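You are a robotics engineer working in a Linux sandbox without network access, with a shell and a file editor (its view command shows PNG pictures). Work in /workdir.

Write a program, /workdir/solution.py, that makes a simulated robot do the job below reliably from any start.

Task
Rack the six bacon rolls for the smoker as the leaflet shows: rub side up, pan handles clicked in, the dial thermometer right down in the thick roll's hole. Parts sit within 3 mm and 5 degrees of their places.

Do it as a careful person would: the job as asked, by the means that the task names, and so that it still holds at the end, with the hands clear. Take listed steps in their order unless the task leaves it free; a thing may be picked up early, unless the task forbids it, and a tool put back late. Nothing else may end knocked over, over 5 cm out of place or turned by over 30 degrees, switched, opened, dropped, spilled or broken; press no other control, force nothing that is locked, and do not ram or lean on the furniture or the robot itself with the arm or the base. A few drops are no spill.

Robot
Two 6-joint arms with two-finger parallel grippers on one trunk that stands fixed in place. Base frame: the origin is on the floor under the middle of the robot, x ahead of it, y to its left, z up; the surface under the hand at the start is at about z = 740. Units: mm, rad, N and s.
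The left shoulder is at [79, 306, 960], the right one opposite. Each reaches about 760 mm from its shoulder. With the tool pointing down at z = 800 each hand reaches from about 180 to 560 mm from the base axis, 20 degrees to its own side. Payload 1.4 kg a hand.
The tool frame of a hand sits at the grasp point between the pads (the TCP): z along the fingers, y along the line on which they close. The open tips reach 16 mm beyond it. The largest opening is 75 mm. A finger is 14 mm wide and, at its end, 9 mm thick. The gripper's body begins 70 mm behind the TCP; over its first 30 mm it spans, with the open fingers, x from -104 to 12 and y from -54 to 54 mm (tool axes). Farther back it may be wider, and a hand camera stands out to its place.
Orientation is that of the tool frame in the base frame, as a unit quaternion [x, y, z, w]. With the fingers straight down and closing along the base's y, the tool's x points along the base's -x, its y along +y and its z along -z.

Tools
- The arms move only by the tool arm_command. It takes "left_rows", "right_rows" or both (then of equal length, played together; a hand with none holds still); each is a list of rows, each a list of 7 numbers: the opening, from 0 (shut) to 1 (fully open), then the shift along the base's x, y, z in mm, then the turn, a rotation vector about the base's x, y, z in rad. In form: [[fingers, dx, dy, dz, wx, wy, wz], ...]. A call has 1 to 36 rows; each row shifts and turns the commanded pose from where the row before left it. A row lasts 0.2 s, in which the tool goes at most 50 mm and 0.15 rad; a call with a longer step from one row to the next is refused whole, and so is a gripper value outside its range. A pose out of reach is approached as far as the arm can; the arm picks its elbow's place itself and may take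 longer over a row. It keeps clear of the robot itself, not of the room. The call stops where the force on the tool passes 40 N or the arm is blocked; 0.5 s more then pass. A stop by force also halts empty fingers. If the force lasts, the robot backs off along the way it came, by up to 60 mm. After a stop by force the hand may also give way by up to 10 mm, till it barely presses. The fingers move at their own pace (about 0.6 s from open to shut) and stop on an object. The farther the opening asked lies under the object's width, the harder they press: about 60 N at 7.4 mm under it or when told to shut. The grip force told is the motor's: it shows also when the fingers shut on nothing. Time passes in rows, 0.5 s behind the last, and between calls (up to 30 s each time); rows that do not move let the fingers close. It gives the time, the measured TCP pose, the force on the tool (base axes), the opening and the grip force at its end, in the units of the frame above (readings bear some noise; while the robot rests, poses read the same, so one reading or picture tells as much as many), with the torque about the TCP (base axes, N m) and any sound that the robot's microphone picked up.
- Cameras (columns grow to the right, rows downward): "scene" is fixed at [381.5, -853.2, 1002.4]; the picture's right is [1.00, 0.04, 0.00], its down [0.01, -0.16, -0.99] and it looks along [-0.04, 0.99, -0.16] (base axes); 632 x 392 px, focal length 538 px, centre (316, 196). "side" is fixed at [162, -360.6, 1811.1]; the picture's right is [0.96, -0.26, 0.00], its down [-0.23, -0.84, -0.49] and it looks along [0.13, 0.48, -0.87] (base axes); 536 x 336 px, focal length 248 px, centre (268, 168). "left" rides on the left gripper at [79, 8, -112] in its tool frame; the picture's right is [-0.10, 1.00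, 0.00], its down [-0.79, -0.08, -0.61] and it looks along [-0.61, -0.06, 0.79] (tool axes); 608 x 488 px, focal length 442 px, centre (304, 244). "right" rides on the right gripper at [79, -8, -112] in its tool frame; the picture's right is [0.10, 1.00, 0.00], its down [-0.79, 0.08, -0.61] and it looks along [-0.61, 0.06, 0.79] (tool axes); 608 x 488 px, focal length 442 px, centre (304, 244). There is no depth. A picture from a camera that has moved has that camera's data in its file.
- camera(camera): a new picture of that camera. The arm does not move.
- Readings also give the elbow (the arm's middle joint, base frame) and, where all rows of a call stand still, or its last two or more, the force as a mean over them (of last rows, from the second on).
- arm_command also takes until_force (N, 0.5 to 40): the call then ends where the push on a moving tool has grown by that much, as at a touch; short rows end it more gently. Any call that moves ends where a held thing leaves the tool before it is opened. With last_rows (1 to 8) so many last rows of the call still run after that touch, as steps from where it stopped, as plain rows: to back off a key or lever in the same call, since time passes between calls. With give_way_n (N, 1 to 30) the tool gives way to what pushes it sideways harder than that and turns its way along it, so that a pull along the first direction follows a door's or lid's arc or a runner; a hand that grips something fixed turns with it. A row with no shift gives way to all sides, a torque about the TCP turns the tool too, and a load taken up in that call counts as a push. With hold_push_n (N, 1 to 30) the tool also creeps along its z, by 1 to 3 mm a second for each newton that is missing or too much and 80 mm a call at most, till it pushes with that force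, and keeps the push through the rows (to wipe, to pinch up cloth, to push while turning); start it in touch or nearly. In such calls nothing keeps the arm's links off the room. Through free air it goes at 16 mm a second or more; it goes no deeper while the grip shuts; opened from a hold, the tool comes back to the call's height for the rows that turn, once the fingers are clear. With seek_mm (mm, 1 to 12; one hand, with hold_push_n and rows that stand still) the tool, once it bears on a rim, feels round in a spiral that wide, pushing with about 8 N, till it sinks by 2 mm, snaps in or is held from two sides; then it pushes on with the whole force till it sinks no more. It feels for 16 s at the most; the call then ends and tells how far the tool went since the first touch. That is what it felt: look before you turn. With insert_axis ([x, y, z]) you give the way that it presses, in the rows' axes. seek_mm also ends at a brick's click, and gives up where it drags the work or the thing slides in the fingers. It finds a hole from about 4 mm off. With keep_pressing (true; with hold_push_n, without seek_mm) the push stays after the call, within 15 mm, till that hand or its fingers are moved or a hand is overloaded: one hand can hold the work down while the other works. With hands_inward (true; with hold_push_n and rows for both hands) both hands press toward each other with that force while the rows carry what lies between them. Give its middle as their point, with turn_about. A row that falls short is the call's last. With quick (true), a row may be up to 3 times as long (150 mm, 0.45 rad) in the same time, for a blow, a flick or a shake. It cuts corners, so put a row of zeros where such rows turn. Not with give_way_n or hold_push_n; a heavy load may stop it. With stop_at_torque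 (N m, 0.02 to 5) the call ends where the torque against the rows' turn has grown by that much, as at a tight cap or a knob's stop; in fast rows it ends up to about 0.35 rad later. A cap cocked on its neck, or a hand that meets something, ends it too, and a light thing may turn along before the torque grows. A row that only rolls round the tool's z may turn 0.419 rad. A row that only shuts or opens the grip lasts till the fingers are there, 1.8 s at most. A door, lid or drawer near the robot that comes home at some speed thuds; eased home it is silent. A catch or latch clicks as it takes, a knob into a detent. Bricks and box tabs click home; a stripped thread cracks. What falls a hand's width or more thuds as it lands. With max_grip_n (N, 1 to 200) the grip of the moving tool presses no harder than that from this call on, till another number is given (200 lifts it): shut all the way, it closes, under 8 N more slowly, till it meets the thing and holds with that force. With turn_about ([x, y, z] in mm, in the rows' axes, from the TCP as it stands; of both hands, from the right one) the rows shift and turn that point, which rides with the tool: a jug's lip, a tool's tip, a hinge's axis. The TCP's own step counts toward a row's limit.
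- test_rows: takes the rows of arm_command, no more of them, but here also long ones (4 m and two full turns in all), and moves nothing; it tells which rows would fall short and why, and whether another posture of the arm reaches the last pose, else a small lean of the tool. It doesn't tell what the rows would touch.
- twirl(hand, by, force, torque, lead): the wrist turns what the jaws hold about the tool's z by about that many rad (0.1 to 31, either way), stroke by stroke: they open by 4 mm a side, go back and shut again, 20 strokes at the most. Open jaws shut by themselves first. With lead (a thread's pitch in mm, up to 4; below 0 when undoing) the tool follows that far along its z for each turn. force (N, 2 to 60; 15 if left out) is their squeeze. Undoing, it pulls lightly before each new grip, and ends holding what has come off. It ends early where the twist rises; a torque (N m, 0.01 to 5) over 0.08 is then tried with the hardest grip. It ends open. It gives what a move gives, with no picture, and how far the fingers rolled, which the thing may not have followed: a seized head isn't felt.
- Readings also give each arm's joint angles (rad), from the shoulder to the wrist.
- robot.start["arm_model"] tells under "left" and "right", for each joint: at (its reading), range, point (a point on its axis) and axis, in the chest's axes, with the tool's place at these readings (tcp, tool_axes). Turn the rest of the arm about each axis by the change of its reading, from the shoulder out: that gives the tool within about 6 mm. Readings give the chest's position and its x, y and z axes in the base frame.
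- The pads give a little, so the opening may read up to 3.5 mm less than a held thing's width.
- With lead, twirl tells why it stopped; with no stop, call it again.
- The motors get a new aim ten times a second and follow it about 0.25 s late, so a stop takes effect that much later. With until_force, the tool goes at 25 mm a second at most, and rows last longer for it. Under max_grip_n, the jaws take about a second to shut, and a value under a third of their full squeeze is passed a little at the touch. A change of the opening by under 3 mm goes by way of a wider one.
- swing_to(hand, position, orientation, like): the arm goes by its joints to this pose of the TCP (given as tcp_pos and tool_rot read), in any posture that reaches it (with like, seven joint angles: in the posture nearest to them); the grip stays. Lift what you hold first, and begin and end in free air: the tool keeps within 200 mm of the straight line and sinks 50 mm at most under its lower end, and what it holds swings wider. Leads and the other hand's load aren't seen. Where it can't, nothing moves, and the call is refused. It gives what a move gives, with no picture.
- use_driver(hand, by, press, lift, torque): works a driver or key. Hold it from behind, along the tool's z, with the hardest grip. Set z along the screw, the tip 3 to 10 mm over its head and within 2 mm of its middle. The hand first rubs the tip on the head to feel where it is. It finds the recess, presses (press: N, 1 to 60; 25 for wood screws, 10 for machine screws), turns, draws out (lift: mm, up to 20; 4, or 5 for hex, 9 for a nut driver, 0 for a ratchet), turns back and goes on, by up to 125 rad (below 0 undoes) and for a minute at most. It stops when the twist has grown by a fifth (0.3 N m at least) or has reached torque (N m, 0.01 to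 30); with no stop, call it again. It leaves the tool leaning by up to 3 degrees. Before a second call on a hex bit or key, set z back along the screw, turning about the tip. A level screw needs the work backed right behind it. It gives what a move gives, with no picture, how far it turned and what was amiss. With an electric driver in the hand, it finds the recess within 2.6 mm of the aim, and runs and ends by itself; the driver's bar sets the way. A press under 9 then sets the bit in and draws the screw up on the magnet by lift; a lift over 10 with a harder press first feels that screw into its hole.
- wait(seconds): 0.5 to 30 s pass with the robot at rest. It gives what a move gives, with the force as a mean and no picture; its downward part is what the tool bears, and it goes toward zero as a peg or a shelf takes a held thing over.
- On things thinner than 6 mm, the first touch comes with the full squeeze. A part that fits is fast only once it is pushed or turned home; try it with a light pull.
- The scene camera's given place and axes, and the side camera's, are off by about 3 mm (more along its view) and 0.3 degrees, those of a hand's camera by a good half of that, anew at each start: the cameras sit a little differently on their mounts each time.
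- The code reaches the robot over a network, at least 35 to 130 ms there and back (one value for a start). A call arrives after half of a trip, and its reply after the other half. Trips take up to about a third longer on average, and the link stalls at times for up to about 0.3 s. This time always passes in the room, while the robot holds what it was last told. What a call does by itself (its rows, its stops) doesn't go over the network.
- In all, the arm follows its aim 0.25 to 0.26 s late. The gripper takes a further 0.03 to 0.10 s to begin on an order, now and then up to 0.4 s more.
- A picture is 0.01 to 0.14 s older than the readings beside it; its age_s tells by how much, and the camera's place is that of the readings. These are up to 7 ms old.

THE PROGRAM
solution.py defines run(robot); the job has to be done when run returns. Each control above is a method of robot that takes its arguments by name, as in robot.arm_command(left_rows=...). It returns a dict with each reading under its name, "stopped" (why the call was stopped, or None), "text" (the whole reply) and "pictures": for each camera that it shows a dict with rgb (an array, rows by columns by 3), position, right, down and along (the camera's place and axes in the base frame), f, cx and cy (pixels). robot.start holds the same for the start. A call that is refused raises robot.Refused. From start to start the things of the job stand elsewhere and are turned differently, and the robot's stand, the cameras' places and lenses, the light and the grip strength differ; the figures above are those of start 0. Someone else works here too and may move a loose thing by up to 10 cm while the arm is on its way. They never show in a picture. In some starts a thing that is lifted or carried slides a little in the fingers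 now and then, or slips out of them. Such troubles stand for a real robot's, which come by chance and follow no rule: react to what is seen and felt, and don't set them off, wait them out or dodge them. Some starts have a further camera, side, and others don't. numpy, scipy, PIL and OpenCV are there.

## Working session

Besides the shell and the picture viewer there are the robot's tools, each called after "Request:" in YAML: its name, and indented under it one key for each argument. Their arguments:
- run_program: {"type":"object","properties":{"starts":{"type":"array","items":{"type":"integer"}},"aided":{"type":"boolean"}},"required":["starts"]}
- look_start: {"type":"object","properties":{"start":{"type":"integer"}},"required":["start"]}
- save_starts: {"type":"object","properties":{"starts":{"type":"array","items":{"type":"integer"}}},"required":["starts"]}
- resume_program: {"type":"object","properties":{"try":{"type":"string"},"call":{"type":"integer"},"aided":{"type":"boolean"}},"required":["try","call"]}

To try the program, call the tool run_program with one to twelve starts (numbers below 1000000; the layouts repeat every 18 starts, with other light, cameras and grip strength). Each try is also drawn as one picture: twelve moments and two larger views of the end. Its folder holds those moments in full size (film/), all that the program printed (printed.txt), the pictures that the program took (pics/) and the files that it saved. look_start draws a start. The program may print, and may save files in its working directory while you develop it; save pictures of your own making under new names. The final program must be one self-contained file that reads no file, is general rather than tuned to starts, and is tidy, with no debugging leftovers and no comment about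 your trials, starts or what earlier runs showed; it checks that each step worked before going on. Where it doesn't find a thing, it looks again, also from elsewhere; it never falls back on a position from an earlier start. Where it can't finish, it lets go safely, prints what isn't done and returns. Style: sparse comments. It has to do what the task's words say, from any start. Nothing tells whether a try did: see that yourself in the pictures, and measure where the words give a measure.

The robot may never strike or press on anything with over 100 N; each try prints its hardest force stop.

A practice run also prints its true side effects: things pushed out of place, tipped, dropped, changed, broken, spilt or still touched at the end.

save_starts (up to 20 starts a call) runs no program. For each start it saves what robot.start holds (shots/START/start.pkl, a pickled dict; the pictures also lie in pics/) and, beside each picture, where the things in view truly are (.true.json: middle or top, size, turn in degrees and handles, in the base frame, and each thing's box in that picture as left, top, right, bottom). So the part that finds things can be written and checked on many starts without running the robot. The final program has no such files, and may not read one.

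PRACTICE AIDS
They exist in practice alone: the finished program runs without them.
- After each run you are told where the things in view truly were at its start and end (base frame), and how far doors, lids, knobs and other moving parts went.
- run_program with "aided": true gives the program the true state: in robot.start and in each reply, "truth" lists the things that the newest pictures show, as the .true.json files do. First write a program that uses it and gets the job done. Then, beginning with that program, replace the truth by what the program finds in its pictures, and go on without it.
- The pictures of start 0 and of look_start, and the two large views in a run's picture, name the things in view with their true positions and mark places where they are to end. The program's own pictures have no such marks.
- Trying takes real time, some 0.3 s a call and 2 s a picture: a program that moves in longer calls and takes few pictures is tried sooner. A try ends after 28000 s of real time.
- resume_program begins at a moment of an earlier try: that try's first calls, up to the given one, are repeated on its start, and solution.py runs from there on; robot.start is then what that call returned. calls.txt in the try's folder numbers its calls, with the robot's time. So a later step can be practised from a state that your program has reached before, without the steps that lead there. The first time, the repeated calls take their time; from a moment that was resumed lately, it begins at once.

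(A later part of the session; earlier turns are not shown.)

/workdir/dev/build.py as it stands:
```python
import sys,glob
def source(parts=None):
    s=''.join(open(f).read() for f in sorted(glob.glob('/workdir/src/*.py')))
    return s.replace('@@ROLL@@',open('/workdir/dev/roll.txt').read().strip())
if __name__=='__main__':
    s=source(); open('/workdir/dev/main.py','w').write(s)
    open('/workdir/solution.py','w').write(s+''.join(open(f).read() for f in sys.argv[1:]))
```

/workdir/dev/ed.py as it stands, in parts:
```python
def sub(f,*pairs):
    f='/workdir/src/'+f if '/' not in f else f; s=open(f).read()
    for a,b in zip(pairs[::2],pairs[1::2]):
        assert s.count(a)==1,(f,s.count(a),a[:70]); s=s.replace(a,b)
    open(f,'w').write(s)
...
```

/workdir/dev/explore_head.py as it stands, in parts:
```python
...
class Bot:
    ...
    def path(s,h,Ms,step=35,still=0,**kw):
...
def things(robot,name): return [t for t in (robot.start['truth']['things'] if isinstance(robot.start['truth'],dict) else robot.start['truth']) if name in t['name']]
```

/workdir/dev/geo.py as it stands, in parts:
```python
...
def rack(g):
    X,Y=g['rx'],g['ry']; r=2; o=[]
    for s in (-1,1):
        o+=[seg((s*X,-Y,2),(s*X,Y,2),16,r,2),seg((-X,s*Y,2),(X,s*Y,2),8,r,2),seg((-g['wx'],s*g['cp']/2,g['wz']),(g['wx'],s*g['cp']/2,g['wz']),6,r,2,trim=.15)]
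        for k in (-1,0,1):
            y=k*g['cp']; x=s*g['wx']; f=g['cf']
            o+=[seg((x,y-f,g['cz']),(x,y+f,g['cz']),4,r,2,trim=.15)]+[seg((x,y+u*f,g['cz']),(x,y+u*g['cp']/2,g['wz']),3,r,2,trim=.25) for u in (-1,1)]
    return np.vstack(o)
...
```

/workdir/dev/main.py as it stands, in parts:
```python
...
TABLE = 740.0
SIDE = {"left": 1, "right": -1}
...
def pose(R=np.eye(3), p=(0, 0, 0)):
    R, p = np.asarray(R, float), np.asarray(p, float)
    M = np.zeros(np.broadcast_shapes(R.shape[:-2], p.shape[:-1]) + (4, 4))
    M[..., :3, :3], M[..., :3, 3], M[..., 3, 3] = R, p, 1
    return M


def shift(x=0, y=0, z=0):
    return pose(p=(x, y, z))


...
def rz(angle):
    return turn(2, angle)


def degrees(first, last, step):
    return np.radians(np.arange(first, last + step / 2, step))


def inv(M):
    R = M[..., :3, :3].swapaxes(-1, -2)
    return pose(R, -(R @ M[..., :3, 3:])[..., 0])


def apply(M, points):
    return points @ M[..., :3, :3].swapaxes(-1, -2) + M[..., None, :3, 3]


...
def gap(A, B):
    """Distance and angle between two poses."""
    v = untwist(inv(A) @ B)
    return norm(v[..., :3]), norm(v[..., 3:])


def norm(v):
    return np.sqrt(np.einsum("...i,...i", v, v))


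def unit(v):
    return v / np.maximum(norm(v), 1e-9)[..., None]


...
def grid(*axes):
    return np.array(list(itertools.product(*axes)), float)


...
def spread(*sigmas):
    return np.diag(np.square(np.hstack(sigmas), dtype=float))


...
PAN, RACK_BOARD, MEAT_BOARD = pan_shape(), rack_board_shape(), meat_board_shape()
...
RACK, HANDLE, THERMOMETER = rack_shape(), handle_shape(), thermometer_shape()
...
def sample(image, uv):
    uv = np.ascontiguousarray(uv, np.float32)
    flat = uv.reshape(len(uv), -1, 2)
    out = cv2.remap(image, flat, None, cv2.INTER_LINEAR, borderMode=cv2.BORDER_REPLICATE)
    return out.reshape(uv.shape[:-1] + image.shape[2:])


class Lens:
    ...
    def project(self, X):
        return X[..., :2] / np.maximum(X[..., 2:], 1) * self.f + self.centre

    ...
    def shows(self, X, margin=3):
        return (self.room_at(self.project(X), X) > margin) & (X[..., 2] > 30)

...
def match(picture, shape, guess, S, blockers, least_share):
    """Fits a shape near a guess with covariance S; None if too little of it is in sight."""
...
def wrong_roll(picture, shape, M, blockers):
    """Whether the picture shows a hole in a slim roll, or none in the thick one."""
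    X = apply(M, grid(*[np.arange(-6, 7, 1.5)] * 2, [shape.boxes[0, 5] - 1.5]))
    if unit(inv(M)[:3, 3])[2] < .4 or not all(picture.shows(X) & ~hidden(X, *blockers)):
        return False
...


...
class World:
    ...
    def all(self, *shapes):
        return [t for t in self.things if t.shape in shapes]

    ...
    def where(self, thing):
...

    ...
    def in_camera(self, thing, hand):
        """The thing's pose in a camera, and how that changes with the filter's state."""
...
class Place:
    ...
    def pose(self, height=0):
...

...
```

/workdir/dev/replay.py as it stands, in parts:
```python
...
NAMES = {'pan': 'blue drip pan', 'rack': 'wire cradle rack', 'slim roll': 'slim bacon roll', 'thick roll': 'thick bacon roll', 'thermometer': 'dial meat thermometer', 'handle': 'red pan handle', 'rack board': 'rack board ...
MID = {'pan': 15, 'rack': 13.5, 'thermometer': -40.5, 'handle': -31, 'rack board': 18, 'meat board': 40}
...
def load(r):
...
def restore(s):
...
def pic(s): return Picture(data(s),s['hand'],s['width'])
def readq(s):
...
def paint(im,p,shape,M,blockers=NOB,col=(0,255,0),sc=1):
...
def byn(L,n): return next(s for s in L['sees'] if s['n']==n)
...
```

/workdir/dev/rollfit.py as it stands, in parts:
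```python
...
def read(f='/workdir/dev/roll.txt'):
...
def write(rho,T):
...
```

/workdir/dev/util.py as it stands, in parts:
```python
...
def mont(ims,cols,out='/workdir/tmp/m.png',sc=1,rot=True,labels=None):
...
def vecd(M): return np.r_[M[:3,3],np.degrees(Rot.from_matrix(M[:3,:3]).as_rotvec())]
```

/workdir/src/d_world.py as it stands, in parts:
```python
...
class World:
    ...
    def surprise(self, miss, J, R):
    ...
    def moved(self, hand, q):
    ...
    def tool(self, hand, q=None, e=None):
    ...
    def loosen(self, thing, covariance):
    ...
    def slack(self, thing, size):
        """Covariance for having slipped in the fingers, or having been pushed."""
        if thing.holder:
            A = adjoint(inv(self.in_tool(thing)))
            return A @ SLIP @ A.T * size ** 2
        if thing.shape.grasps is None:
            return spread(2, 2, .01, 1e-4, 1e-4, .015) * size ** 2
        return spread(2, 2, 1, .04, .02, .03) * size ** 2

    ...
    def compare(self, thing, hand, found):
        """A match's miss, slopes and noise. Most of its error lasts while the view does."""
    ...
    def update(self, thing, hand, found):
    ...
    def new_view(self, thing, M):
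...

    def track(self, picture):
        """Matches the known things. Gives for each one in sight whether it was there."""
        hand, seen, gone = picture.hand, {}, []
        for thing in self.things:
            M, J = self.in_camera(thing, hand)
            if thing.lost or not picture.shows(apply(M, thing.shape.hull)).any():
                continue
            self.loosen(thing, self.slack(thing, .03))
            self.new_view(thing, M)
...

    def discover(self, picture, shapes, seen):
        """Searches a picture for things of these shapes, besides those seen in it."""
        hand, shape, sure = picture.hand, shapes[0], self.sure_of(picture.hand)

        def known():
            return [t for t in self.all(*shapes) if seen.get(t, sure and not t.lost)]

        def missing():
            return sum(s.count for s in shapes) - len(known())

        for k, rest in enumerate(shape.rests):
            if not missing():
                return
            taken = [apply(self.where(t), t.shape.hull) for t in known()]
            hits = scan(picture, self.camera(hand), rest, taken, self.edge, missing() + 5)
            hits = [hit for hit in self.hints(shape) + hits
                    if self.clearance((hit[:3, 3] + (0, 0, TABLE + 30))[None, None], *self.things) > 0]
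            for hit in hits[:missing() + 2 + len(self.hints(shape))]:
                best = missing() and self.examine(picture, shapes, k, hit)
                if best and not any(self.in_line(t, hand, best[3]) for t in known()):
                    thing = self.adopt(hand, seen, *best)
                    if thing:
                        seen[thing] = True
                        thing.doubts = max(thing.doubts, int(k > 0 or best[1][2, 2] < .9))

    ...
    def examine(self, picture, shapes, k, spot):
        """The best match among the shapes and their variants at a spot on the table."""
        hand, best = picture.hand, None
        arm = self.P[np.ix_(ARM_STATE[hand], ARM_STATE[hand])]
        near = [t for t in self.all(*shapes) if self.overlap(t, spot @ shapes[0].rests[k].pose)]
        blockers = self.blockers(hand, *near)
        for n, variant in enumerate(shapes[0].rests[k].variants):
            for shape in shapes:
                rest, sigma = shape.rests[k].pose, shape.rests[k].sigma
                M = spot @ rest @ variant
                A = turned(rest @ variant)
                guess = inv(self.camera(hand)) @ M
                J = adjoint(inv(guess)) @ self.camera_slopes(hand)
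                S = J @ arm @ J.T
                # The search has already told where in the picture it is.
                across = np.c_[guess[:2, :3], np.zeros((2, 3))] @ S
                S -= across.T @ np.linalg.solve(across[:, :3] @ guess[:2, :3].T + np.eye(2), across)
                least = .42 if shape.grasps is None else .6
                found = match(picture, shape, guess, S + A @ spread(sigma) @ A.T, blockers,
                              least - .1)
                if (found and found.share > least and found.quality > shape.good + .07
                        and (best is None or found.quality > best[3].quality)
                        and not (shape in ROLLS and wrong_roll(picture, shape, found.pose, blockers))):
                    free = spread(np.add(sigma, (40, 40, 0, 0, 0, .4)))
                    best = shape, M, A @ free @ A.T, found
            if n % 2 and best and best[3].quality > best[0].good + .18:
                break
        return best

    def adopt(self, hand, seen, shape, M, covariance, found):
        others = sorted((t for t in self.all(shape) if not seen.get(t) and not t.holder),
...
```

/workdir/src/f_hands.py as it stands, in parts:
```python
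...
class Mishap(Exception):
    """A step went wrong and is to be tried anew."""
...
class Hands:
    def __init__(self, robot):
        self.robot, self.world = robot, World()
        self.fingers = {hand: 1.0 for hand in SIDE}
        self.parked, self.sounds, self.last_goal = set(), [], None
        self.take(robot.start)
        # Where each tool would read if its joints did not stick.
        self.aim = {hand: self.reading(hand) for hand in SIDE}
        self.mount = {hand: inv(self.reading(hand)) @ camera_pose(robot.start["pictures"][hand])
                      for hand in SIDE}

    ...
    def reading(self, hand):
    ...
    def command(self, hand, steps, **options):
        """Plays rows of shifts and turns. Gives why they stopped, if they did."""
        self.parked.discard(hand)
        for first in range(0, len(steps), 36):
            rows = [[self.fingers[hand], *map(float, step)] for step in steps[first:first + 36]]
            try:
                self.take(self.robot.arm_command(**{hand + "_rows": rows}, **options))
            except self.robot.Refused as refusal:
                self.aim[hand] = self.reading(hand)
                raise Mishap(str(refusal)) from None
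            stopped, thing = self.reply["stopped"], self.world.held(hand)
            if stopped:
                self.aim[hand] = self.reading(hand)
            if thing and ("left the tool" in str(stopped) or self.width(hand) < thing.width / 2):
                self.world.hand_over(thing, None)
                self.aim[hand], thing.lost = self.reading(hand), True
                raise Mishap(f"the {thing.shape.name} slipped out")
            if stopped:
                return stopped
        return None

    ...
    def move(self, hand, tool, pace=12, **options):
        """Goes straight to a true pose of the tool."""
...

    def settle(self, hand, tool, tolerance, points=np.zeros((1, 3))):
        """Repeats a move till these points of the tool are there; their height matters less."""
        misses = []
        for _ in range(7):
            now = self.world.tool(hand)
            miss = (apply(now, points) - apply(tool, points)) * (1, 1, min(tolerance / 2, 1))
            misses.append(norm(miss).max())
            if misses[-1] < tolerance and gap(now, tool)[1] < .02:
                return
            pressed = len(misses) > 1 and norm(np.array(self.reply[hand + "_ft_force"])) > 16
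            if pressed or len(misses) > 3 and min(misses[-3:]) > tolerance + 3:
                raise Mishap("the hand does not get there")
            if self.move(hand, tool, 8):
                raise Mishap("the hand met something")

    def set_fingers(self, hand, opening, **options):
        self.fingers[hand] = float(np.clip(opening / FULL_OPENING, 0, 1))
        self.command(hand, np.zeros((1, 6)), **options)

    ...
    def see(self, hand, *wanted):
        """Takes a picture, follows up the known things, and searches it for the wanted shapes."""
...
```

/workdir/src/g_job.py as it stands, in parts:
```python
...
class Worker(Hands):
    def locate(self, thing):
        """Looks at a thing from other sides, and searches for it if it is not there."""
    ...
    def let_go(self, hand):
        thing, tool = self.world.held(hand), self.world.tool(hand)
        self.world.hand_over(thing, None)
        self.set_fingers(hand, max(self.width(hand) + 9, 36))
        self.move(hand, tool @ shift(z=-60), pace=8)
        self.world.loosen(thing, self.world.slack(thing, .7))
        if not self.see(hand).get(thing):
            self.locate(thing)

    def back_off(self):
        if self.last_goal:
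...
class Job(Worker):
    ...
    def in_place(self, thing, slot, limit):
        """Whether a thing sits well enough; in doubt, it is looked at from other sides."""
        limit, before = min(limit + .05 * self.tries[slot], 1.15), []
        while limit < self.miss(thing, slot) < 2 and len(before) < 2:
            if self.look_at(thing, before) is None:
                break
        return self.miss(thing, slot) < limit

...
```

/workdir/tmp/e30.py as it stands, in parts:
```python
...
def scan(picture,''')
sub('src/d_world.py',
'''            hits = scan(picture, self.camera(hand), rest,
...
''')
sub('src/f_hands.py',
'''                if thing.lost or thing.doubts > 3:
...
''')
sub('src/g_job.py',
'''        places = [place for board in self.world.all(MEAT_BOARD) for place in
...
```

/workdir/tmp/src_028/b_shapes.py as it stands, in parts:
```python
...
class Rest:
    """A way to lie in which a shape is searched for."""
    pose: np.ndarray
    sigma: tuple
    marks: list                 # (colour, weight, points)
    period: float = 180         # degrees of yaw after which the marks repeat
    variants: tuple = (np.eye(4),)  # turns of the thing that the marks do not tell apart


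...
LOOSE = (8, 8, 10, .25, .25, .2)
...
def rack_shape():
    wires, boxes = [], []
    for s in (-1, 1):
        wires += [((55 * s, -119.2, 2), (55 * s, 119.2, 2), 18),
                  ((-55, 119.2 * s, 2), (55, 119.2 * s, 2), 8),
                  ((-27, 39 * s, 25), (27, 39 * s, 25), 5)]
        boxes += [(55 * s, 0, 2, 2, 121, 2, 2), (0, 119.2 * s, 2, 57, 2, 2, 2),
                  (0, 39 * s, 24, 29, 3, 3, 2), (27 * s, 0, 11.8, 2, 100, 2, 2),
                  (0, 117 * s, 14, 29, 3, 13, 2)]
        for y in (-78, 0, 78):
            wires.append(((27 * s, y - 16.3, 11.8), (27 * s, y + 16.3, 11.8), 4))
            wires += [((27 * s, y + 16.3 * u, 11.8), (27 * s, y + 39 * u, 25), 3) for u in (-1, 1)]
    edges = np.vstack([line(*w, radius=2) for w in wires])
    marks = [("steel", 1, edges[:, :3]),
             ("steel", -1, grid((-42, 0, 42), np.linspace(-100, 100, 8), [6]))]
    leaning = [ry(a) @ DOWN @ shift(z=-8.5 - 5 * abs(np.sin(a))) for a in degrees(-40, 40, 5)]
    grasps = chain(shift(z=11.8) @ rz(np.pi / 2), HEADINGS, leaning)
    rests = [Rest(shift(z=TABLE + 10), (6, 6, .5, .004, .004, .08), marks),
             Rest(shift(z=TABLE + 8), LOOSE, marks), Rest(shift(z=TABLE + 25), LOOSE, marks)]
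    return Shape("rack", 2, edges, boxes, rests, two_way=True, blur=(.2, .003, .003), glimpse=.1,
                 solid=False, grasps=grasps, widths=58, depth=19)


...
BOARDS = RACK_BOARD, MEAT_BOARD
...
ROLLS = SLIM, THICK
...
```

```bash
cd /workdir && python - <<'EOF'
import pickle,glob,numpy as np,re
L=pickle.load(open('runs/029_start16/log.pkl','rb'))
for s in L['sees']:
    if 60<s['n']<100:
        for t in s['truth']:
            if 'cradle' in t['name'] and t['centre'][1]>0 or 'pan' in t['name'] and 'handle' not in t['name']: print(s['n'],t['name'],t['centre'],t['yaw'],t['tilt'])
q={}
for f in glob.glob('runs/02[369]*/notes.txt'):
    for l in open(f):
        for m in re.finditer(r'(rack[01]|slim\d|thick|ther|handle\d|pan) (\d\.\d\d)/(\d\.\d)(\**)( \(([-\d.]+),([-\d.]+),([-\d.]+);([-\d]+),([-\d]+))?',l):
            bad=m[5] and (max(abs(float(m[i])) for i in (6,7,8))>7 or max(abs(float(m[i])) for i in (9,10))>8)
            q.setdefault((m[1].rstrip('01234'),l.split()[1],bool(bad)),[]).append(float(m[2]))
for k in sorted(q): print(k,len(q[k]),np.percentile(q[k],[0,1,5,25,50,90,100]).round(2))
EOF
grep -n "m#" runs/029_start16/notes.txt | sed -n 4,26p; RAW=1 SC=.7 C=3 python dev/replay.py 029_start16:67,70,78,90,93,21
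```

```text
61 blue drip pan [515.0, 92.0, 755.0] -90.0 0
61 wire cradle rack [453.0, 93.0, 757.0] -90.0 0
65 blue drip pan [515.0, 92.0, 755.0] -90.0 0
65 wire cradle rack [454.0, 92.0, 790.0] -90.0 0
67 blue drip pan [515.0, 92.0, 755.0] -90.0 0
67 wire cradle rack [572.0, 93.0, 809.0] 90.0 1
70 blue drip pan [515.0, 92.0, 755.0] -90.0 0
70 wire cradle rack [572.0, 93.0, 782.0] 90.0 1
78 blue drip pan [515.0, 92.0, 755.0] -90.0 0
78 wire cradle rack [572.0, 92.0, 764.0] 90.0 1
84 blue drip pan [515.0, 92.0, 755.0] -90.0 0
84 wire cradle rack [573.0, 92.0, 764.0] 90.0 1
90 blue drip pan [515.0, 92.0, 755.0] -90.0 0
90 wire cradle rack [573.0, 92.0, 763.0] 90.0 1
93 blue drip pan [515.0, 92.0, 755.0] -90.0 0
93 wire cradle rack [576.0, 92.0, 757.0] 90.0 0
96 blue drip pan [515.0, 92.0, 755.0] -90.0 0
96 wire cradle rack [576.0, 92.0, 757.0] 90.0 0
98 blue drip pan [515.0, 92.0, 755.0] -90.0 0
98 wire cradle rack [576.0, 92.0, 757.0] 90.0 0
('handle', 'l', False) 97 [0.64 0.65 0.73 0.82 0.86 0.92 0.97]
('handle', 'r', False) 232 [0.63 0.67 0.79 0.83 0.86 0.92 0.99]
('handle', 'r', True) 5 [0.68 0.68 0.7  0.78 0.79 0.86 0.86]
('pan', 'l', False) 608 [0.67 0.68 0.72 0.84 0.88 0.96 1.  ]
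('pan', 'r', False) 302 [0.65 0.66 0.7  0.82 0.9  0.98 1.  ]
('rack', 'l', False) 525 [0.69 0.74 0.79 0.85 0.9  0.96 1.  ]
('rack', 'l', True) 1 [0.78 0.78 0.78 0.78 0.78 0.78 0.78]
('rack', 'r', False) 499 [0.68 0.76 0.82 0.89 0.92 0.97 0.99]
('rack', 'r', True) 9 [0.7  0.7  0.72 0.81 0.82 0.96 0.98]
('slim', 'l', False) 1520 [0.62 0.68 0.75 0.83 0.88 0.93 0.95]
('slim', 'l', True) 15 [0.81 0.81 0.81 0.85 0.88 0.91 0.92]
('slim', 'r', False) 492 [0.62 0.62 0.66 0.8  0.84 0.9  0.93]
('slim', 'r', True) 2 [0.63 0.63 0.63 0.63 0.63 0.63 0.63]
('ther', 'l', False) 193 [0.6  0.62 0.67 0.81 0.86 0.93 0.97]
('ther', 'l', True) 9 [0.68 0.68 0.69 0.71 0.77 0.88 0.92]
('ther', 'r', False) 38 [0.6  0.6  0.65 0.7  0.84 0.94 0.98]
('thick', 'l', False) 299 [0.64 0.66 0.7  0.77 0.84 0.91 0.93]
('thick', 'l', True) 9 [0.62 0.62 0.64 0.68 0.72 0.85 0.85]
('thick', 'r', False) 78 [0.62 0.63 0.64 0.76 0.85 0.89 0.92]
('thick', 'r', True) 1 [0.63 0.63 0.63 0.63 0.63 0.63 0.63]
27:     m#50 [-0.4 -0.2  1.9  0.3  0.1 -0.5] F [-2.2, -1.3, -1.2]
39:     m#68 [ 0.7 -1.7 23.5 -0.2 -0.1  0.1] F [0.3, 0.0, -1.2]
40:     m#69 [ 0.8 -0.7 23.2 -0.1 -0.1 -0.1] F [-2.2, 0.6, -1.5]
42:     m#71 [ 1.4 -0.2  4.6  0.  -0.2 -0. ] F [-2.7, 2.2, 3.1]
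43:     m#72 [ 1.7  1.   4.   0.4 -0.5 -0.1] F [-0.8, 0.8, 3.7]
44:     m#73 [ 2.   1.3  3.6  0.6 -0.5 -0.2] F [-3.6, 3.3, 6.6]
45:     m#74 [ 1.8  1.3  3.7  0.9 -0.3 -0.1] F [2.6, 1.3, 6.5]
46:     m#75 [ 1.7  1.2  3.2  0.7 -0.5 -0.1] F [-2.8, 2.3, 6.6]
47:     m#76 [ 1.6  1.1  3.1  0.7 -0.3 -0. ] F [1.2, 1.4, 7.5]
48:     m#77 [ 1.5  1.1  2.8 -0.1 -0.4 -0.1] F [-3.2, 2.8, 5.8]
50:     m#79 [ 1.   0.8  2.8  0.1 -0.1  0. ] F [2.2, 1.3, 7.3]
51:     m#80 [ 1.1  0.7  2.8  0.1 -0.3  0.1] F [-2.4, 1.1, 6.3]
52:     m#81 [ 1.   0.5  2.7  0.1 -0.3  0.1] F [-2.4, 1.0, 6.4]
53:     m#82 [ 0.7  0.5  1.9  0.1 -0.6  0.1] F [-2.8, 1.5, 7.0]
54:     m#83 [ 0.5  0.2  1.9  0.1 -0.5  0.1] F [-3.6, 0.5, 8.0]
56:     m#85 [ 0.4  0.7  1.2  0.4 -0.3  0.1] F [-1.9, 1.3, 6.5]
57:     m#86 [ 0.3  1.   1.6  0.4 -0.3  0.1] F [1.2, 1.1, 6.3]
58:     m#87 [0.4 0.9 1.8 0.3 0.2 0. ] F [-0.8, 0.1, 6.4]
59:     m#88 [0.4 0.9 1.9 0.3 0.2 0. ] F [-0.6, 0.3, 5.9]
60:     m#89 [0.2 0.5 2.1 0.3 0.2 0. ] F [-2.1, 1.4, 4.9]
81:     m#114 [-0.1  0.5 23.5 -0.1 -0.2 -0.2] F [0.3, -0.4, -0.8]
83:     m#116 [ 0.1 -0.2  1.5  0.   0.4 -0.3] F [0.4, -0.4, -0.8]
85:     m#118 [ 0.4 -0.   1.2 -0.2  0.2 -0.2] F [-0.6, -0.8, -0.4]
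```

View /workdir/tmp/m.png

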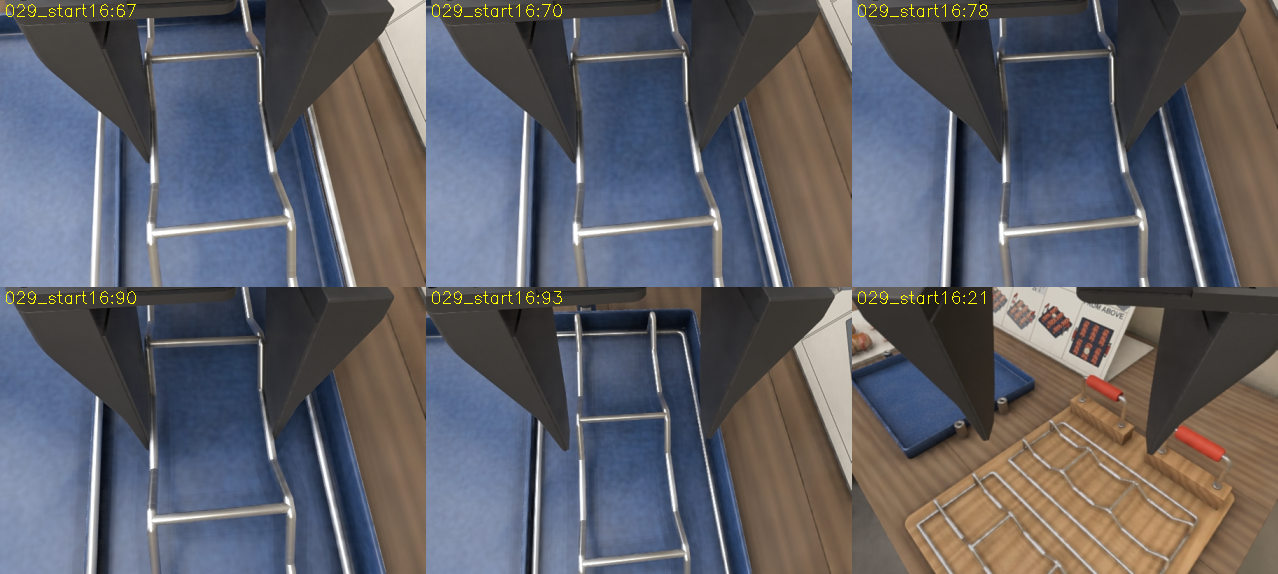

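```bash
cd /workdir && cat > tmp/t31.py <<'EOF'
import sys; sys.path.insert(0,'/workdir/dev')
from replay import *
import matplotlib; matplotlib.use('Agg'); import matplotlib.pyplot as plt
EOF
python tmp/t31.py 2>&1 | tail -1
cat > tmp/t31.py <<'EOF'
import sys; sys.path.insert(0,'/workdir/dev')
from replay import *
# edge evidence for lines along y through (x,z) in the pan frame, summed over many views
xs=np.arange(-8,8.1,.25); zs=np.arange(0,20.1,.25); acc=np.zeros((len(zs),len(xs))); n=0; ims=[]
for r in ['029_start12','029_start14','029_start15','029_start16','026_start8','026_start10','026_start13','026_start17']:
    L=load(r)
    for s in L['sees']:
        w=restore(s['post']); h=s['hand']
        if not w.all(PAN) or s['n']>60 or s['n']<5: continue
        pan=w.all(PAN)[0]
        if any(norm(w.where(t)[:2,3]-pan.pose[:2,3])<150 for t in w.all(RACK)): continue
        m=[m[2] for m in s['matches'] if m[0]=='pan' and m[2]]
        if not m or m[-1][2]<.45: continue
        M=w.in_camera(pan,h)[0]; p=pic(s); eye=inv(M)[:3,3]
        P=grid(zs,xs,np.arange(-110,111,5))[:,[1,2,0]].reshape(len(zs),len(xs),-1,3); X=apply(M,P.reshape(-1,3)); uv=p.project(X)
        al=unit(p.project(apply(M,P.reshape(-1,3)+(0,1,0)))-uv); ac=al[:,::-1]*(1,-1); sh=(len(zs)*len(xs),-1,2)
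        d=(sample(p.colour[...,0],(uv+.7*ac).reshape(sh))-sample(p.colour[...,0],(uv-.7*ac).reshape(sh))); ok=p.shows(X.reshape(sh[0],-1,3))
        e=abs((d*ok).sum(1)/np.maximum(ok.sum(1),8)).reshape(acc.shape); acc+=np.sqrt(e); n+=1
        if len(ims)<11: ims.append(cv2.resize(np.uint8(np.clip(e[::-1]*60,0,255)),None,fx=4,fy=4)); print(r,s['n'],eye.round())
im=cv2.resize(np.uint8(255*(acc[::-1]-acc.min())/np.ptp(acc)),None,fx=4,fy=4); ims.append(im); print(n)
mont([np.dstack([i]*3) for i in ims],6,sc=.8)
for _ in range(6):
    i=np.unravel_index(acc.argmax(),acc.shape); print(xs[i[1]],zs[i[0]],acc[i]/n); acc[max(i[0]-6,0):i[0]+7,max(i[1]-4,0):i[1]+5]=0
EOF
python tmp/t31.py
```

```text
ModuleNotFoundError: No module named 'matplotlib'
029_start12 7 [-102.  105.  308.]
029_start12 9 [-181.  -54.  286.]
029_start12 21 [-297.  339.  373.]
029_start12 24 [-91. -99. 313.]
029_start12 26 [-113.   79.  312.]
029_start12 30 [-239. -275.  375.]
029_start14 6 [-156.  151.  326.]
029_start14 8 [-150. -113.  284.]
029_start14 20 [-311.  299.  374.]
029_start14 23 [-213.  -98.  325.]
029_start14 25 [-104. -224.  364.]
51
-0.5 8.0 4.148960418426843
-1.25 9.75 3.971606218876238
0.25 6.25 3.692158662703742
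-2.0 11.5 3.5918819293506283
1.75 5.0 3.3651990467231285
2.5 3.25 3.118274620308836
```

View /workdir/tmp/m.png

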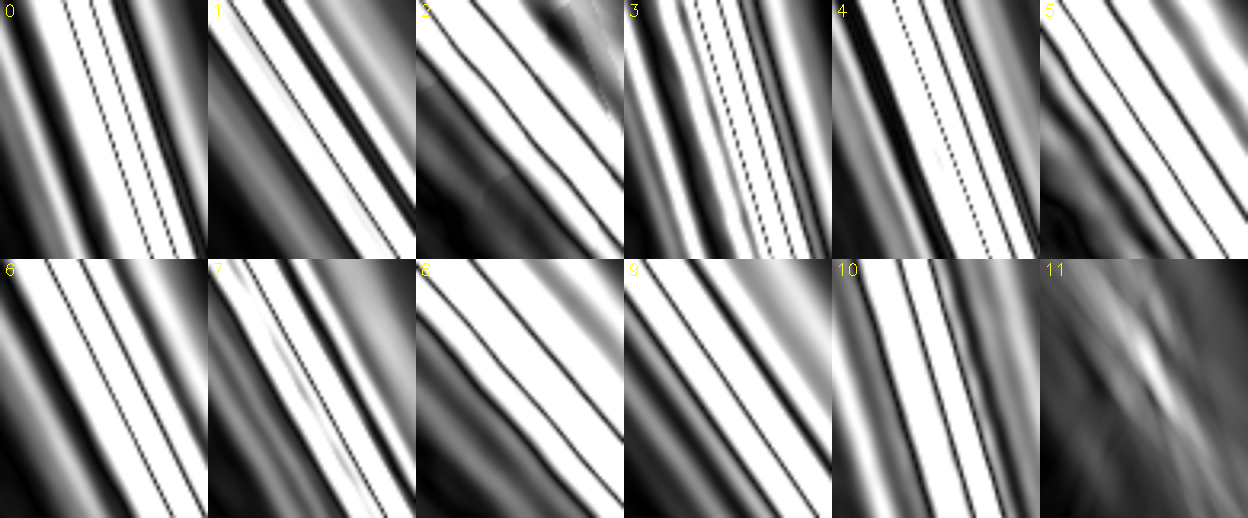

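```bash
cd /workdir && python - <<'EOF'
import sys; sys.path.insert(0,'/workdir/dev')
from replay import *
ims=[]
for r,n in [('029_start16',67),('029_start16',57),('029_start12',26),('029_start16',93)]:
    s=byn(load(r),n); w=restore(s['post']); p=pic(s); M=w.in_camera(w.all(PAN)[0],s['hand'])[0]; print(inv(M)[:3,3])
    P=grid([0],np.arange(-100,101,10),[8]); uv=p.project(apply(M,P)); uv=uv[p.shows(apply(M,P),10)]; c=uv[len(uv)//2].astype(int)
    im=cv2.imread(s['file']); im=cv2.resize(im,None,fx=4,fy=4,interpolation=cv2.INTER_CUBIC); x,y=np.clip(4*c-200,0,None); ims.append(cv2.convertScaleAbs(im[y:y+400,x:x+400],alpha=1.3)); ims[-1]=cv2.resize(ims[-1],(400,400))
cv2.imwrite('tmp/m2.png',np.hstack(ims)[:, :])
EOF
```

```text
[ 50.83 -44.68 205.76]
[-55.35  24.77 223.6 ]
[-113.01   78.85  312.14]
[ 52.07 -29.02 206.61]
```

View /workdir/tmp/m2.png

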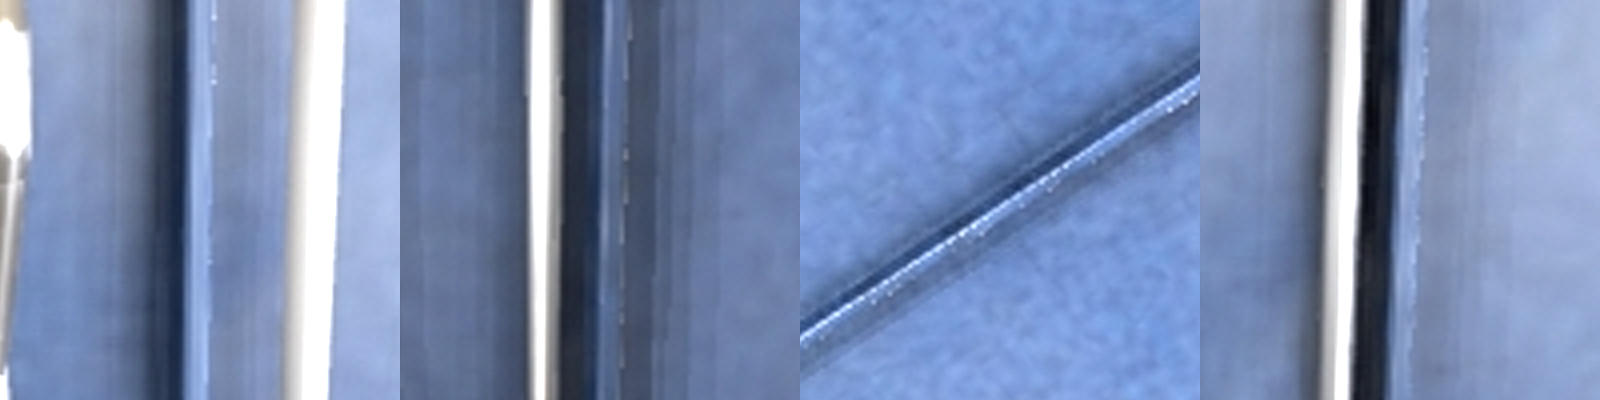

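```bash
cd /workdir && cp -r src tmp/src_029 && cat > tmp/e31.py <<'EOF'
import sys; sys.path.insert(0,'dev')
from ed import *
s=open('src/d_world.py').read()
a=s.index('    def track(self, picture):'); b=s.index('    def discover(')
s=s[:a]+'''    def refind(self, picture, thing):
        """Matches a thing ever farther from its pose. Gives the best rating, where 1 just passes."""
        hand, shape, rating, best = picture.hand, thing.shape, None, None
        M, J = self.in_camera(thing, hand)
        S, blockers = J @ self.P @ J.T + spread([.4] * 3, [.004] * 3), self.blockers(hand, thing)
        for size in (0, 1, 3):
            slack = self.slack(thing, size)
            found = match(picture, shape, M, S + slack, blockers, .3 if size else shape.glimpse)
            if found is None:
                break
            miss, slopes, noise = self.compare(thing, hand, found)
            worth = (found.quality - .025 * size / found.share) / shape.good
            if self.surprise(miss, slopes, noise + slack) > 20:
                worth = min(worth, .7)
            if (worth > 1 or found.share > .5) and worth > (rating or -np.inf):
                rating, best = worth, (slack, found)
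            if worth > 1.2 or worth > 1 and found.share < .5:
                break
        if rating and rating > 1:
            self.loosen(thing, best[0])
            self.update(thing, hand, best[1])
            thing.doubts = 0
        return rating

    def track(self, picture):
        """Matches the known things. Gives for each one that the picture tells of if it was there."""
        ratings = {}
        for thing in self.things:
            M = self.in_camera(thing, picture.hand)[0]
            if not thing.lost and picture.shows(apply(M, thing.shape.hull)).any():
                self.loosen(thing, self.slack(thing, .03))
                self.new_view(thing, M)
                ratings[thing] = self.refind(picture, thing)
        seen = {t: bool(r > 1) for t, r in ratings.items() if r and not .72 < r <= 1}
        for thing in seen:
            if ratings[thing] < .6 and not thing.holder and thing.shape not in BOARDS:
                thing.lost = any(seen.values())
        return seen

'''+s[b:]
open('src/d_world.py','w').write(s)
sub('src/d_world.py',
'''        return spread(2, 2, 1, .04, .02, .03) * size ** 2''',
'''        return spread(2, 2, 1, .08 if thing.shape in ROLLS else .04, .02, .03) * size ** 2''',
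'''                least = .42 if shape.grasps is None else .6
                found = match(picture, shape, guess, S + A @ spread(sigma) @ A.T, blockers,
                              least - .1)
                if (found and found.share > least and found.quality > shape.good + .07
                        and (best is None or found.quality > best[3].quality)
                        and not (shape in ROLLS and wrong_roll(picture, shape, found.pose, blockers))):
''',
'''                found = match(picture, shape, guess, S + A @ spread(sigma) @ A.T, blockers,
                              least - (.25 if n and shape is RACK else .1))
                if (found and found.quality > (best[3].quality if best else shape.good + .07)
                        and (shape is RACK or found.share > least)
                        and not (shape in ROLLS and wrong_roll(picture, shape, found.pose, blockers))):
''',
'''        hand, best = picture.hand, None
        arm =''','''        hand, best, least = picture.hand, None, .42 if shapes[0].grasps is None else .6
        arm =''',
'''                break
        return best
''','''                break
        return best if best and best[3].share > least else None
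''')
sub('src/b_shapes.py',
'''    rests = [Rest(shift(z=TABLE + 10), (6, 6, .5, .004, .004, .08), marks),
             Rest(shift(z=TABLE + 8), LOOSE, marks), Rest(shift(z=TABLE + 25), LOOSE, marks)]
''','''    rests = [Rest(shift(z=TABLE + z), sigma, marks, variants=pose(p=grid([0], (0, -78, 78), [0])))
             for z, sigma in ((10, (6, 6, .5, .004, .004, .08)), (8, LOOSE), (25, LOOSE))]
''',
'''# turns of the thing that the marks do not tell apart''','''# poses of the thing that the marks do not tell apart''',
'''blur=(.2, .003, .003), glimpse=.1,
                 solid=False,''','''blur=(.2, .003, .003), good=.68,
                 glimpse=.1, solid=False,''')
s=open('src/f_hands.py').read()
a=s.index('    def settle('); b=s.index('    def set_fingers(')
s=s[:a]+'''    def settle(self, hand, tool, tolerance, points=np.zeros((1, 3))):
        """Repeats a move till these points of the tool are there, but pushes on no hindrance."""
        lags = []
        while True:
            now = self.world.tool(hand)
            miss = norm((apply(now, points) - apply(tool, points)) * (1, 1, min(tolerance / 2, 1)))
            if miss.max() < tolerance and gap(now, tool)[1] < .02 or len(lags) == 7:
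                break
            if lags and norm(lags[-1] - lags[0]) > 5:
                self.command(hand, [(*lags[0] - lags[-1], 0, 0, 0)])
                break
            if self.move(hand, tool, 8) or norm(np.array(self.reply[hand + "_ft_force"])) > 16:
                raise Mishap("the hand met something")
            lags.append(self.ordered[hand] - self.reading(hand)[:3, 3])
        if miss.max() > tolerance + 3:
            raise Mishap("the hand does not get there")

'''+s[b:]
open('src/f_hands.py','w').write(s)
sub('src/f_hands.py',
'''        self.mount = {''','''        self.ordered = {hand: np.zeros(3) for hand in SIDE}     # the sum of all rows' shifts
        self.mount = {''',
'''            stopped, thing = self.reply["stopped"]''','''            self.ordered[hand] += np.sum(rows, 0)[1:4]
            stopped, thing = self.reply["stopped"]''')
sub('src/g_job.py',
'''        while limit < self.miss(thing, slot) < 2 and len(before) < 2:''',
'''        while self.miss(thing, slot) > limit and len(before) < 2:''',
'''        if not self.see(hand).get(thing):
            self.locate(thing)

    def back_off''','''        thing.lost = thing.shape in ROLLS and thing.pose[2, 2] < .95
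        if not self.see(hand).get(thing):
            self.locate(thing)

    def back_off''')
EOF
python tmp/e31.py && cat > tmp/t32.py <<'EOF'
"""single-step replay of track(): error against the truth, as logged and with the present code"""
import sys; sys.path.insert(0,'/workdir/dev')
from replay import *
from multiprocessing import Pool
cv2.setNumThreads(1)
def errs(w,s,tpan):
    out={}; pan=w.all(PAN)[0]; G=tpan@inv(pan.pose)
    if G[0,0]<0: G=tpan@rz(np.pi)@inv(pan.pose)
    for i,t in enumerate(w.things):
        tr=[u for u in s['truth'] if u['name']==NAMES[t.shape.name]]
        if tr and t.shape is not PAN:
            W=G@w.where(t)@shift(z=MID.get(t.shape.name,0)); u=min(tr,key=lambda u:norm(u['centre']-W[:3,3]))
            out[i]=np.r_[norm(W[:3,3]-u['centre']),np.degrees(np.arccos(min(W[2,2],1)))-u['tilt']]
    return out
def one(r):
    L=load(r); out=[]; tpan=None; T=0
    for s in L['sees']:
        tp=[t for t in s['truth'] or [] if t['name']==NAMES['pan']]
        if tp: tpan=shift(*tp[0]['centre'][:2],TABLE)@rz(np.radians(tp[0]['yaw']+90))
        if s['wanted'] or tpan is None: continue
        w=restore(s['pre']); w.moved(s['hand'],readq(s)); t0=time.process_time(); seen=w.track(pic(s)); T+=time.process_time()-t0
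        w0=restore(s['post']); a,b=errs(w0,s,tpan),errs(w,s,tpan)
        for i in a:
            if i in b and (abs(a[i][0]-b[i][0])>1.5 or abs(a[i][1]-b[i][1])>3 or w.things[i].lost!=w0.things[i].lost): out.append(f"{r} #{s['n']} {w.things[i].shape.name} old {a[i].round(1)} new {b[i].round(1)} seen {seen.get(w.things[i])} lost {w0.things[i].lost}->{w.things[i].lost}")
        out+=[f"{r} #{s['n']} {t.shape.name} False err {b.get(w.things.index(t))}" for t,v in seen.items() if not v]
    return '\n'.join(out+[f'{r} cpu {T:.0f}'])
with Pool(2) as p: print('\n'.join(p.map(one,sys.argv[1:])))
EOF
time python tmp/t32.py 029_start12 029_start14 029_start15 029_start16 026_start8 026_start10 026_start13 026_start17
```

```text
029_start12 cpu 77
029_start14 #31 slim roll old [1.4 1.7] new [3.4 1.1] seen None lost False->False
029_start14 #39 slim roll old [2.5 1.7] new [1.  1.7] seen None lost False->False
029_start14 #39 rack old [3.9 0.1] new [1.  0.1] seen True lost False->False
029_start14 #39 rack old [3.9 0.1] new [1.1 0.1] seen True lost False->False
029_start14 #39 rack board old [3.5 0.1] new [0.5 0.1] seen None lost False->False
029_start14 #39 handle old [4.4 0.2] new [2.3 0.2] seen None lost False->False
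029_start14 #41 slim roll False err [1.27 0.32]
029_start14 #77 slim roll old [ 1.2 10.2] new [0.8 1.7] seen None lost False->False
029_start14 cpu 80
029_start15 #341 thick roll old [7.5 7.1] new [0.2 1.1] seen None lost False->False
029_start15 #404 thermometer old [ 0.9 -0.6] new [4.6 6.1] seen True lost False->False
029_start15 cpu 89
029_start16 #96 rack False err [159.08   0.02]
029_start16 #275 thick roll old [  3.1 -27.4] new [  7.9 -16.3] seen True lost False->False
029_start16 #277 thick roll old [  3.7 -25.7] new [ 2.1 -1.2] seen True lost False->False
029_start16 #281 thick roll old [  1.6 -10.1] new [  3.7 -25.7] seen None lost False->False
029_start16 #284 thick roll old [ 2.3 -7.3] new [ 2.2 -0. ] seen True lost False->False
029_start16 #289 thick roll old [ 1.5 -6.5] new [2.7 1.2] seen True lost False->False
029_start16 #301 thick roll old [17.2 30.7] new [7.  3.5] seen True lost False->False
029_start16 #303 thick roll old [13.1 19.3] new [12.6  6.9] seen True lost False->False
029_start16 cpu 93
026_start8 #56 rack old [30.4  0. ] new [30.4  0. ] seen False lost False->True
026_start8 #56 rack False err [30.44  0.05]
026_start8 #72 slim roll old [2.4 3.1] new [0.7 0.3] seen None lost False->False
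026_start8 #92 slim roll old [3.8 4.2] new [2.2 4.1] seen True lost False->False
026_start8 #222 slim roll False err [135.96   0.87]
026_start8 #278 thermometer False err [295.26  76.41]
026_start8 #280 thermometer False err [295.31  76.41]
026_start8 cpu 61
026_start10 #205 slim roll False err [162.6    1.03]
026_start10 #259 slim roll old [0.5 1.3] new [2.2 5.1] seen True lost False->False
026_start10 #339 thermometer old [1.1 0.6] new [6.7 8.7] seen True lost False->False
026_start10 cpu 70
026_start13 #314 slim roll old [1.3 0.8] new [1.5 5.2] seen True lost False->False
026_start13 cpu 75
026_start17 #259 handle old [5.2 1.7] new [1.1 0.3] seen True lost False->False
026_start17 #265 handle old [ 5.1 -3.8] new [0.4 0.3] seen True lost False->False
026_start17 #273 handle old [ 5.5 -3.5] new [1.3 0.3] seen True lost False->False
026_start17 #289 handle old [ 5.3 -4. ] new [ 1.3 -0.4] seen True lost False->False
026_start17 cpu 59
real	5m8.745s
user	10m6.867s
sys	0m4.978s
```

```bash
cd /workdir && cat > tmp/t33.py <<'EOF'
import sys; sys.path.insert(0,'/workdir/dev')
from replay import *
import main
ims=[]
for a in sys.argv[2:]:
    r,n=a.split(':'); s=byn(load(r),int(n)); w=restore(s['pre']); w.moved(s['hand'],readq(s)); p=pic(s); ms=[]; m0=main.match
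    def m(pi,sh,g,S,b,l):
        f=m0(pi,sh,g,S,b,l)
        if f and sys.argv[1] in sh.name: ms.append((sh,g,f,b)); print(a,sh.name,g[:3,3].round(),f'{f.quality:.2f}/{f.share:.2f}',vecd(inv(g)@f.pose) if 1 else '')
        return f
    main.match=m; w.track(p); main.match=m0
    for sh,g,f,b in ([ms[0],ms[-1]] if sys.argv[1]=='ther' else []):
        im=cv2.resize(cv2.imread(s['file']),None,fx=4,fy=4,interpolation=cv2.INTER_CUBIC); paint(im,p,sh,f.pose,b,(0,255,0),4); c=(4*p.project(f.pose[:3,3])).astype(int); x,y=np.clip(c-250,0,None); ims.append(cv2.resize(im[y:y+500,x:x+500],(400,400)))
if ims: mont(ims,4,sc=.8)
EOF
python tmp/t33.py ther 029_start15:404 026_start10:339 029_start15:338 029_start15:341; python tmp/t33.py slim 026_start10:259 026_start13:314 | cut -c1-150
```

```text
029_start15:404 thermometer [-43. -50. 221.] 0.62/0.73 [-0.71 -0.92  1.24  1.95 -0.46 -0.03]
029_start15:404 thermometer [-43. -50. 221.] 0.71/0.73 [-1.07 -2.13  2.35 10.13 -1.71 -0.04]
029_start15:404 thermometer [-43. -50. 221.] 0.74/0.72 [-1.21 -2.43  3.25 11.94 -0.88 -0.14]
026_start10:339 thermometer [ 44. -61. 269.] 0.61/0.79 [-1.77  2.25  3.07 -2.33 -2.04  0.08]
026_start10:339 thermometer [ 44. -61. 269.] 0.70/0.74 [ -1.87   3.46   3.07 -13.29  -2.86   0.03]
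026_start10:339 thermometer [ 44. -61. 269.] 0.73/0.74 [ -2.15   3.7    3.78 -13.56  -4.48   0.01]
029_start15:338 thermometer [-40. -51. 218.] 0.65/0.74 [-0.77  0.09  1.36  1.3  -1.06 -0.  ]
029_start15:338 thermometer [-40. -51. 218.] 0.64/0.74 [-0.8   0.1   1.43  1.34 -1.08  0.  ]
029_start15:338 thermometer [-40. -51. 218.] 0.72/0.73 [ -2.96   0.21   4.36   1.88 -12.42  -0.02]
029_start15:341 thermometer [ 31.  27. 276.] 0.69/0.28 [ 3.4   1.8   3.64 -4.39 -1.21  0.02]
026_start10:259 slim roll [-51.  60. 484.] 0.73/0.57 [ 0.98  1.54 -0.31  0.25 -1.95  2.17]
026_start10:259 slim roll [-51.  60. 484.] 0.78/0.53 [ 0.9   0.42 -2.53  6.08 -0.22  4.21]
026_start10:259 slim roll [-51.  60. 484.] 0.79/0.53 [ 0.94  1.09 -2.38  6.73 -0.44  4.26]
026_start10:259 slim roll [-58.  18. 419.] 0.73/0.54 [ 0.53 -2.33 -1.6  -2.27 -2.23  1.99]
026_start10:259 slim roll [-58.  18. 419.] 0.74/0.54 [ 0.7  -2.71 -1.61 -4.05 -2.53  2.74]
026_start10:259 slim roll [-58.  18. 419.] 0.75/0.56 [ 0.79 -3.72 -2.4  -3.66 -3.51  3.5 ]
026_start10:259 slim roll [-63. -22. 355.] 0.70/0.51 [ 0.68  2.32  1.3  -2.37 -0.68  1.16]
026_start10:259 slim roll [-63. -22. 355.] 0.73/0.51 [ 0.79  3.11  1.81 -4.8  -0.88  1.13]
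026_start10:259 slim roll [-63. -22. 355.] 0.73/0.51 [ 1.24  6.23  3.94 -5.17 -0.15  0.84]
026_start10:259 slim roll [-183.  -15.  359.] 0.58/1.00 [ 0.76  1.81  0.07  0.59 -0.5   0.73]
026_start10:259 slim roll [-183.  -15.  359.] 0.60/1.00 [ 5.23  7.33  3.81  0.56 -0.81  1.94]
026_start10:259 slim roll [-183.  -15.  359.] 0.62/0.99 [ 9.47 12.87  8.44 -1.66 -2.24  3.24]
026_start13:314 slim roll [ 24. -60. 256.] 0.73/0.66 [ 0.74  0.82  0.57 -1.96 -0.38  0.66]
026_start13:314 slim roll [ 24. -60. 256.] 0.77/0.64 [ 0.47  0.36  1.65 -7.05  0.55  0.26]
026_start13:314 slim roll [ 24. -60. 256.] 0.77/0.64 [ 0.51  0.72  2.05 -7.67  0.5   0.33]
026_start13:314 slim roll [138. -85. 224.] 0.84/0.68 [ 0.45  0.14 -0.09 -1.47 -0.   -0.1 ]
```

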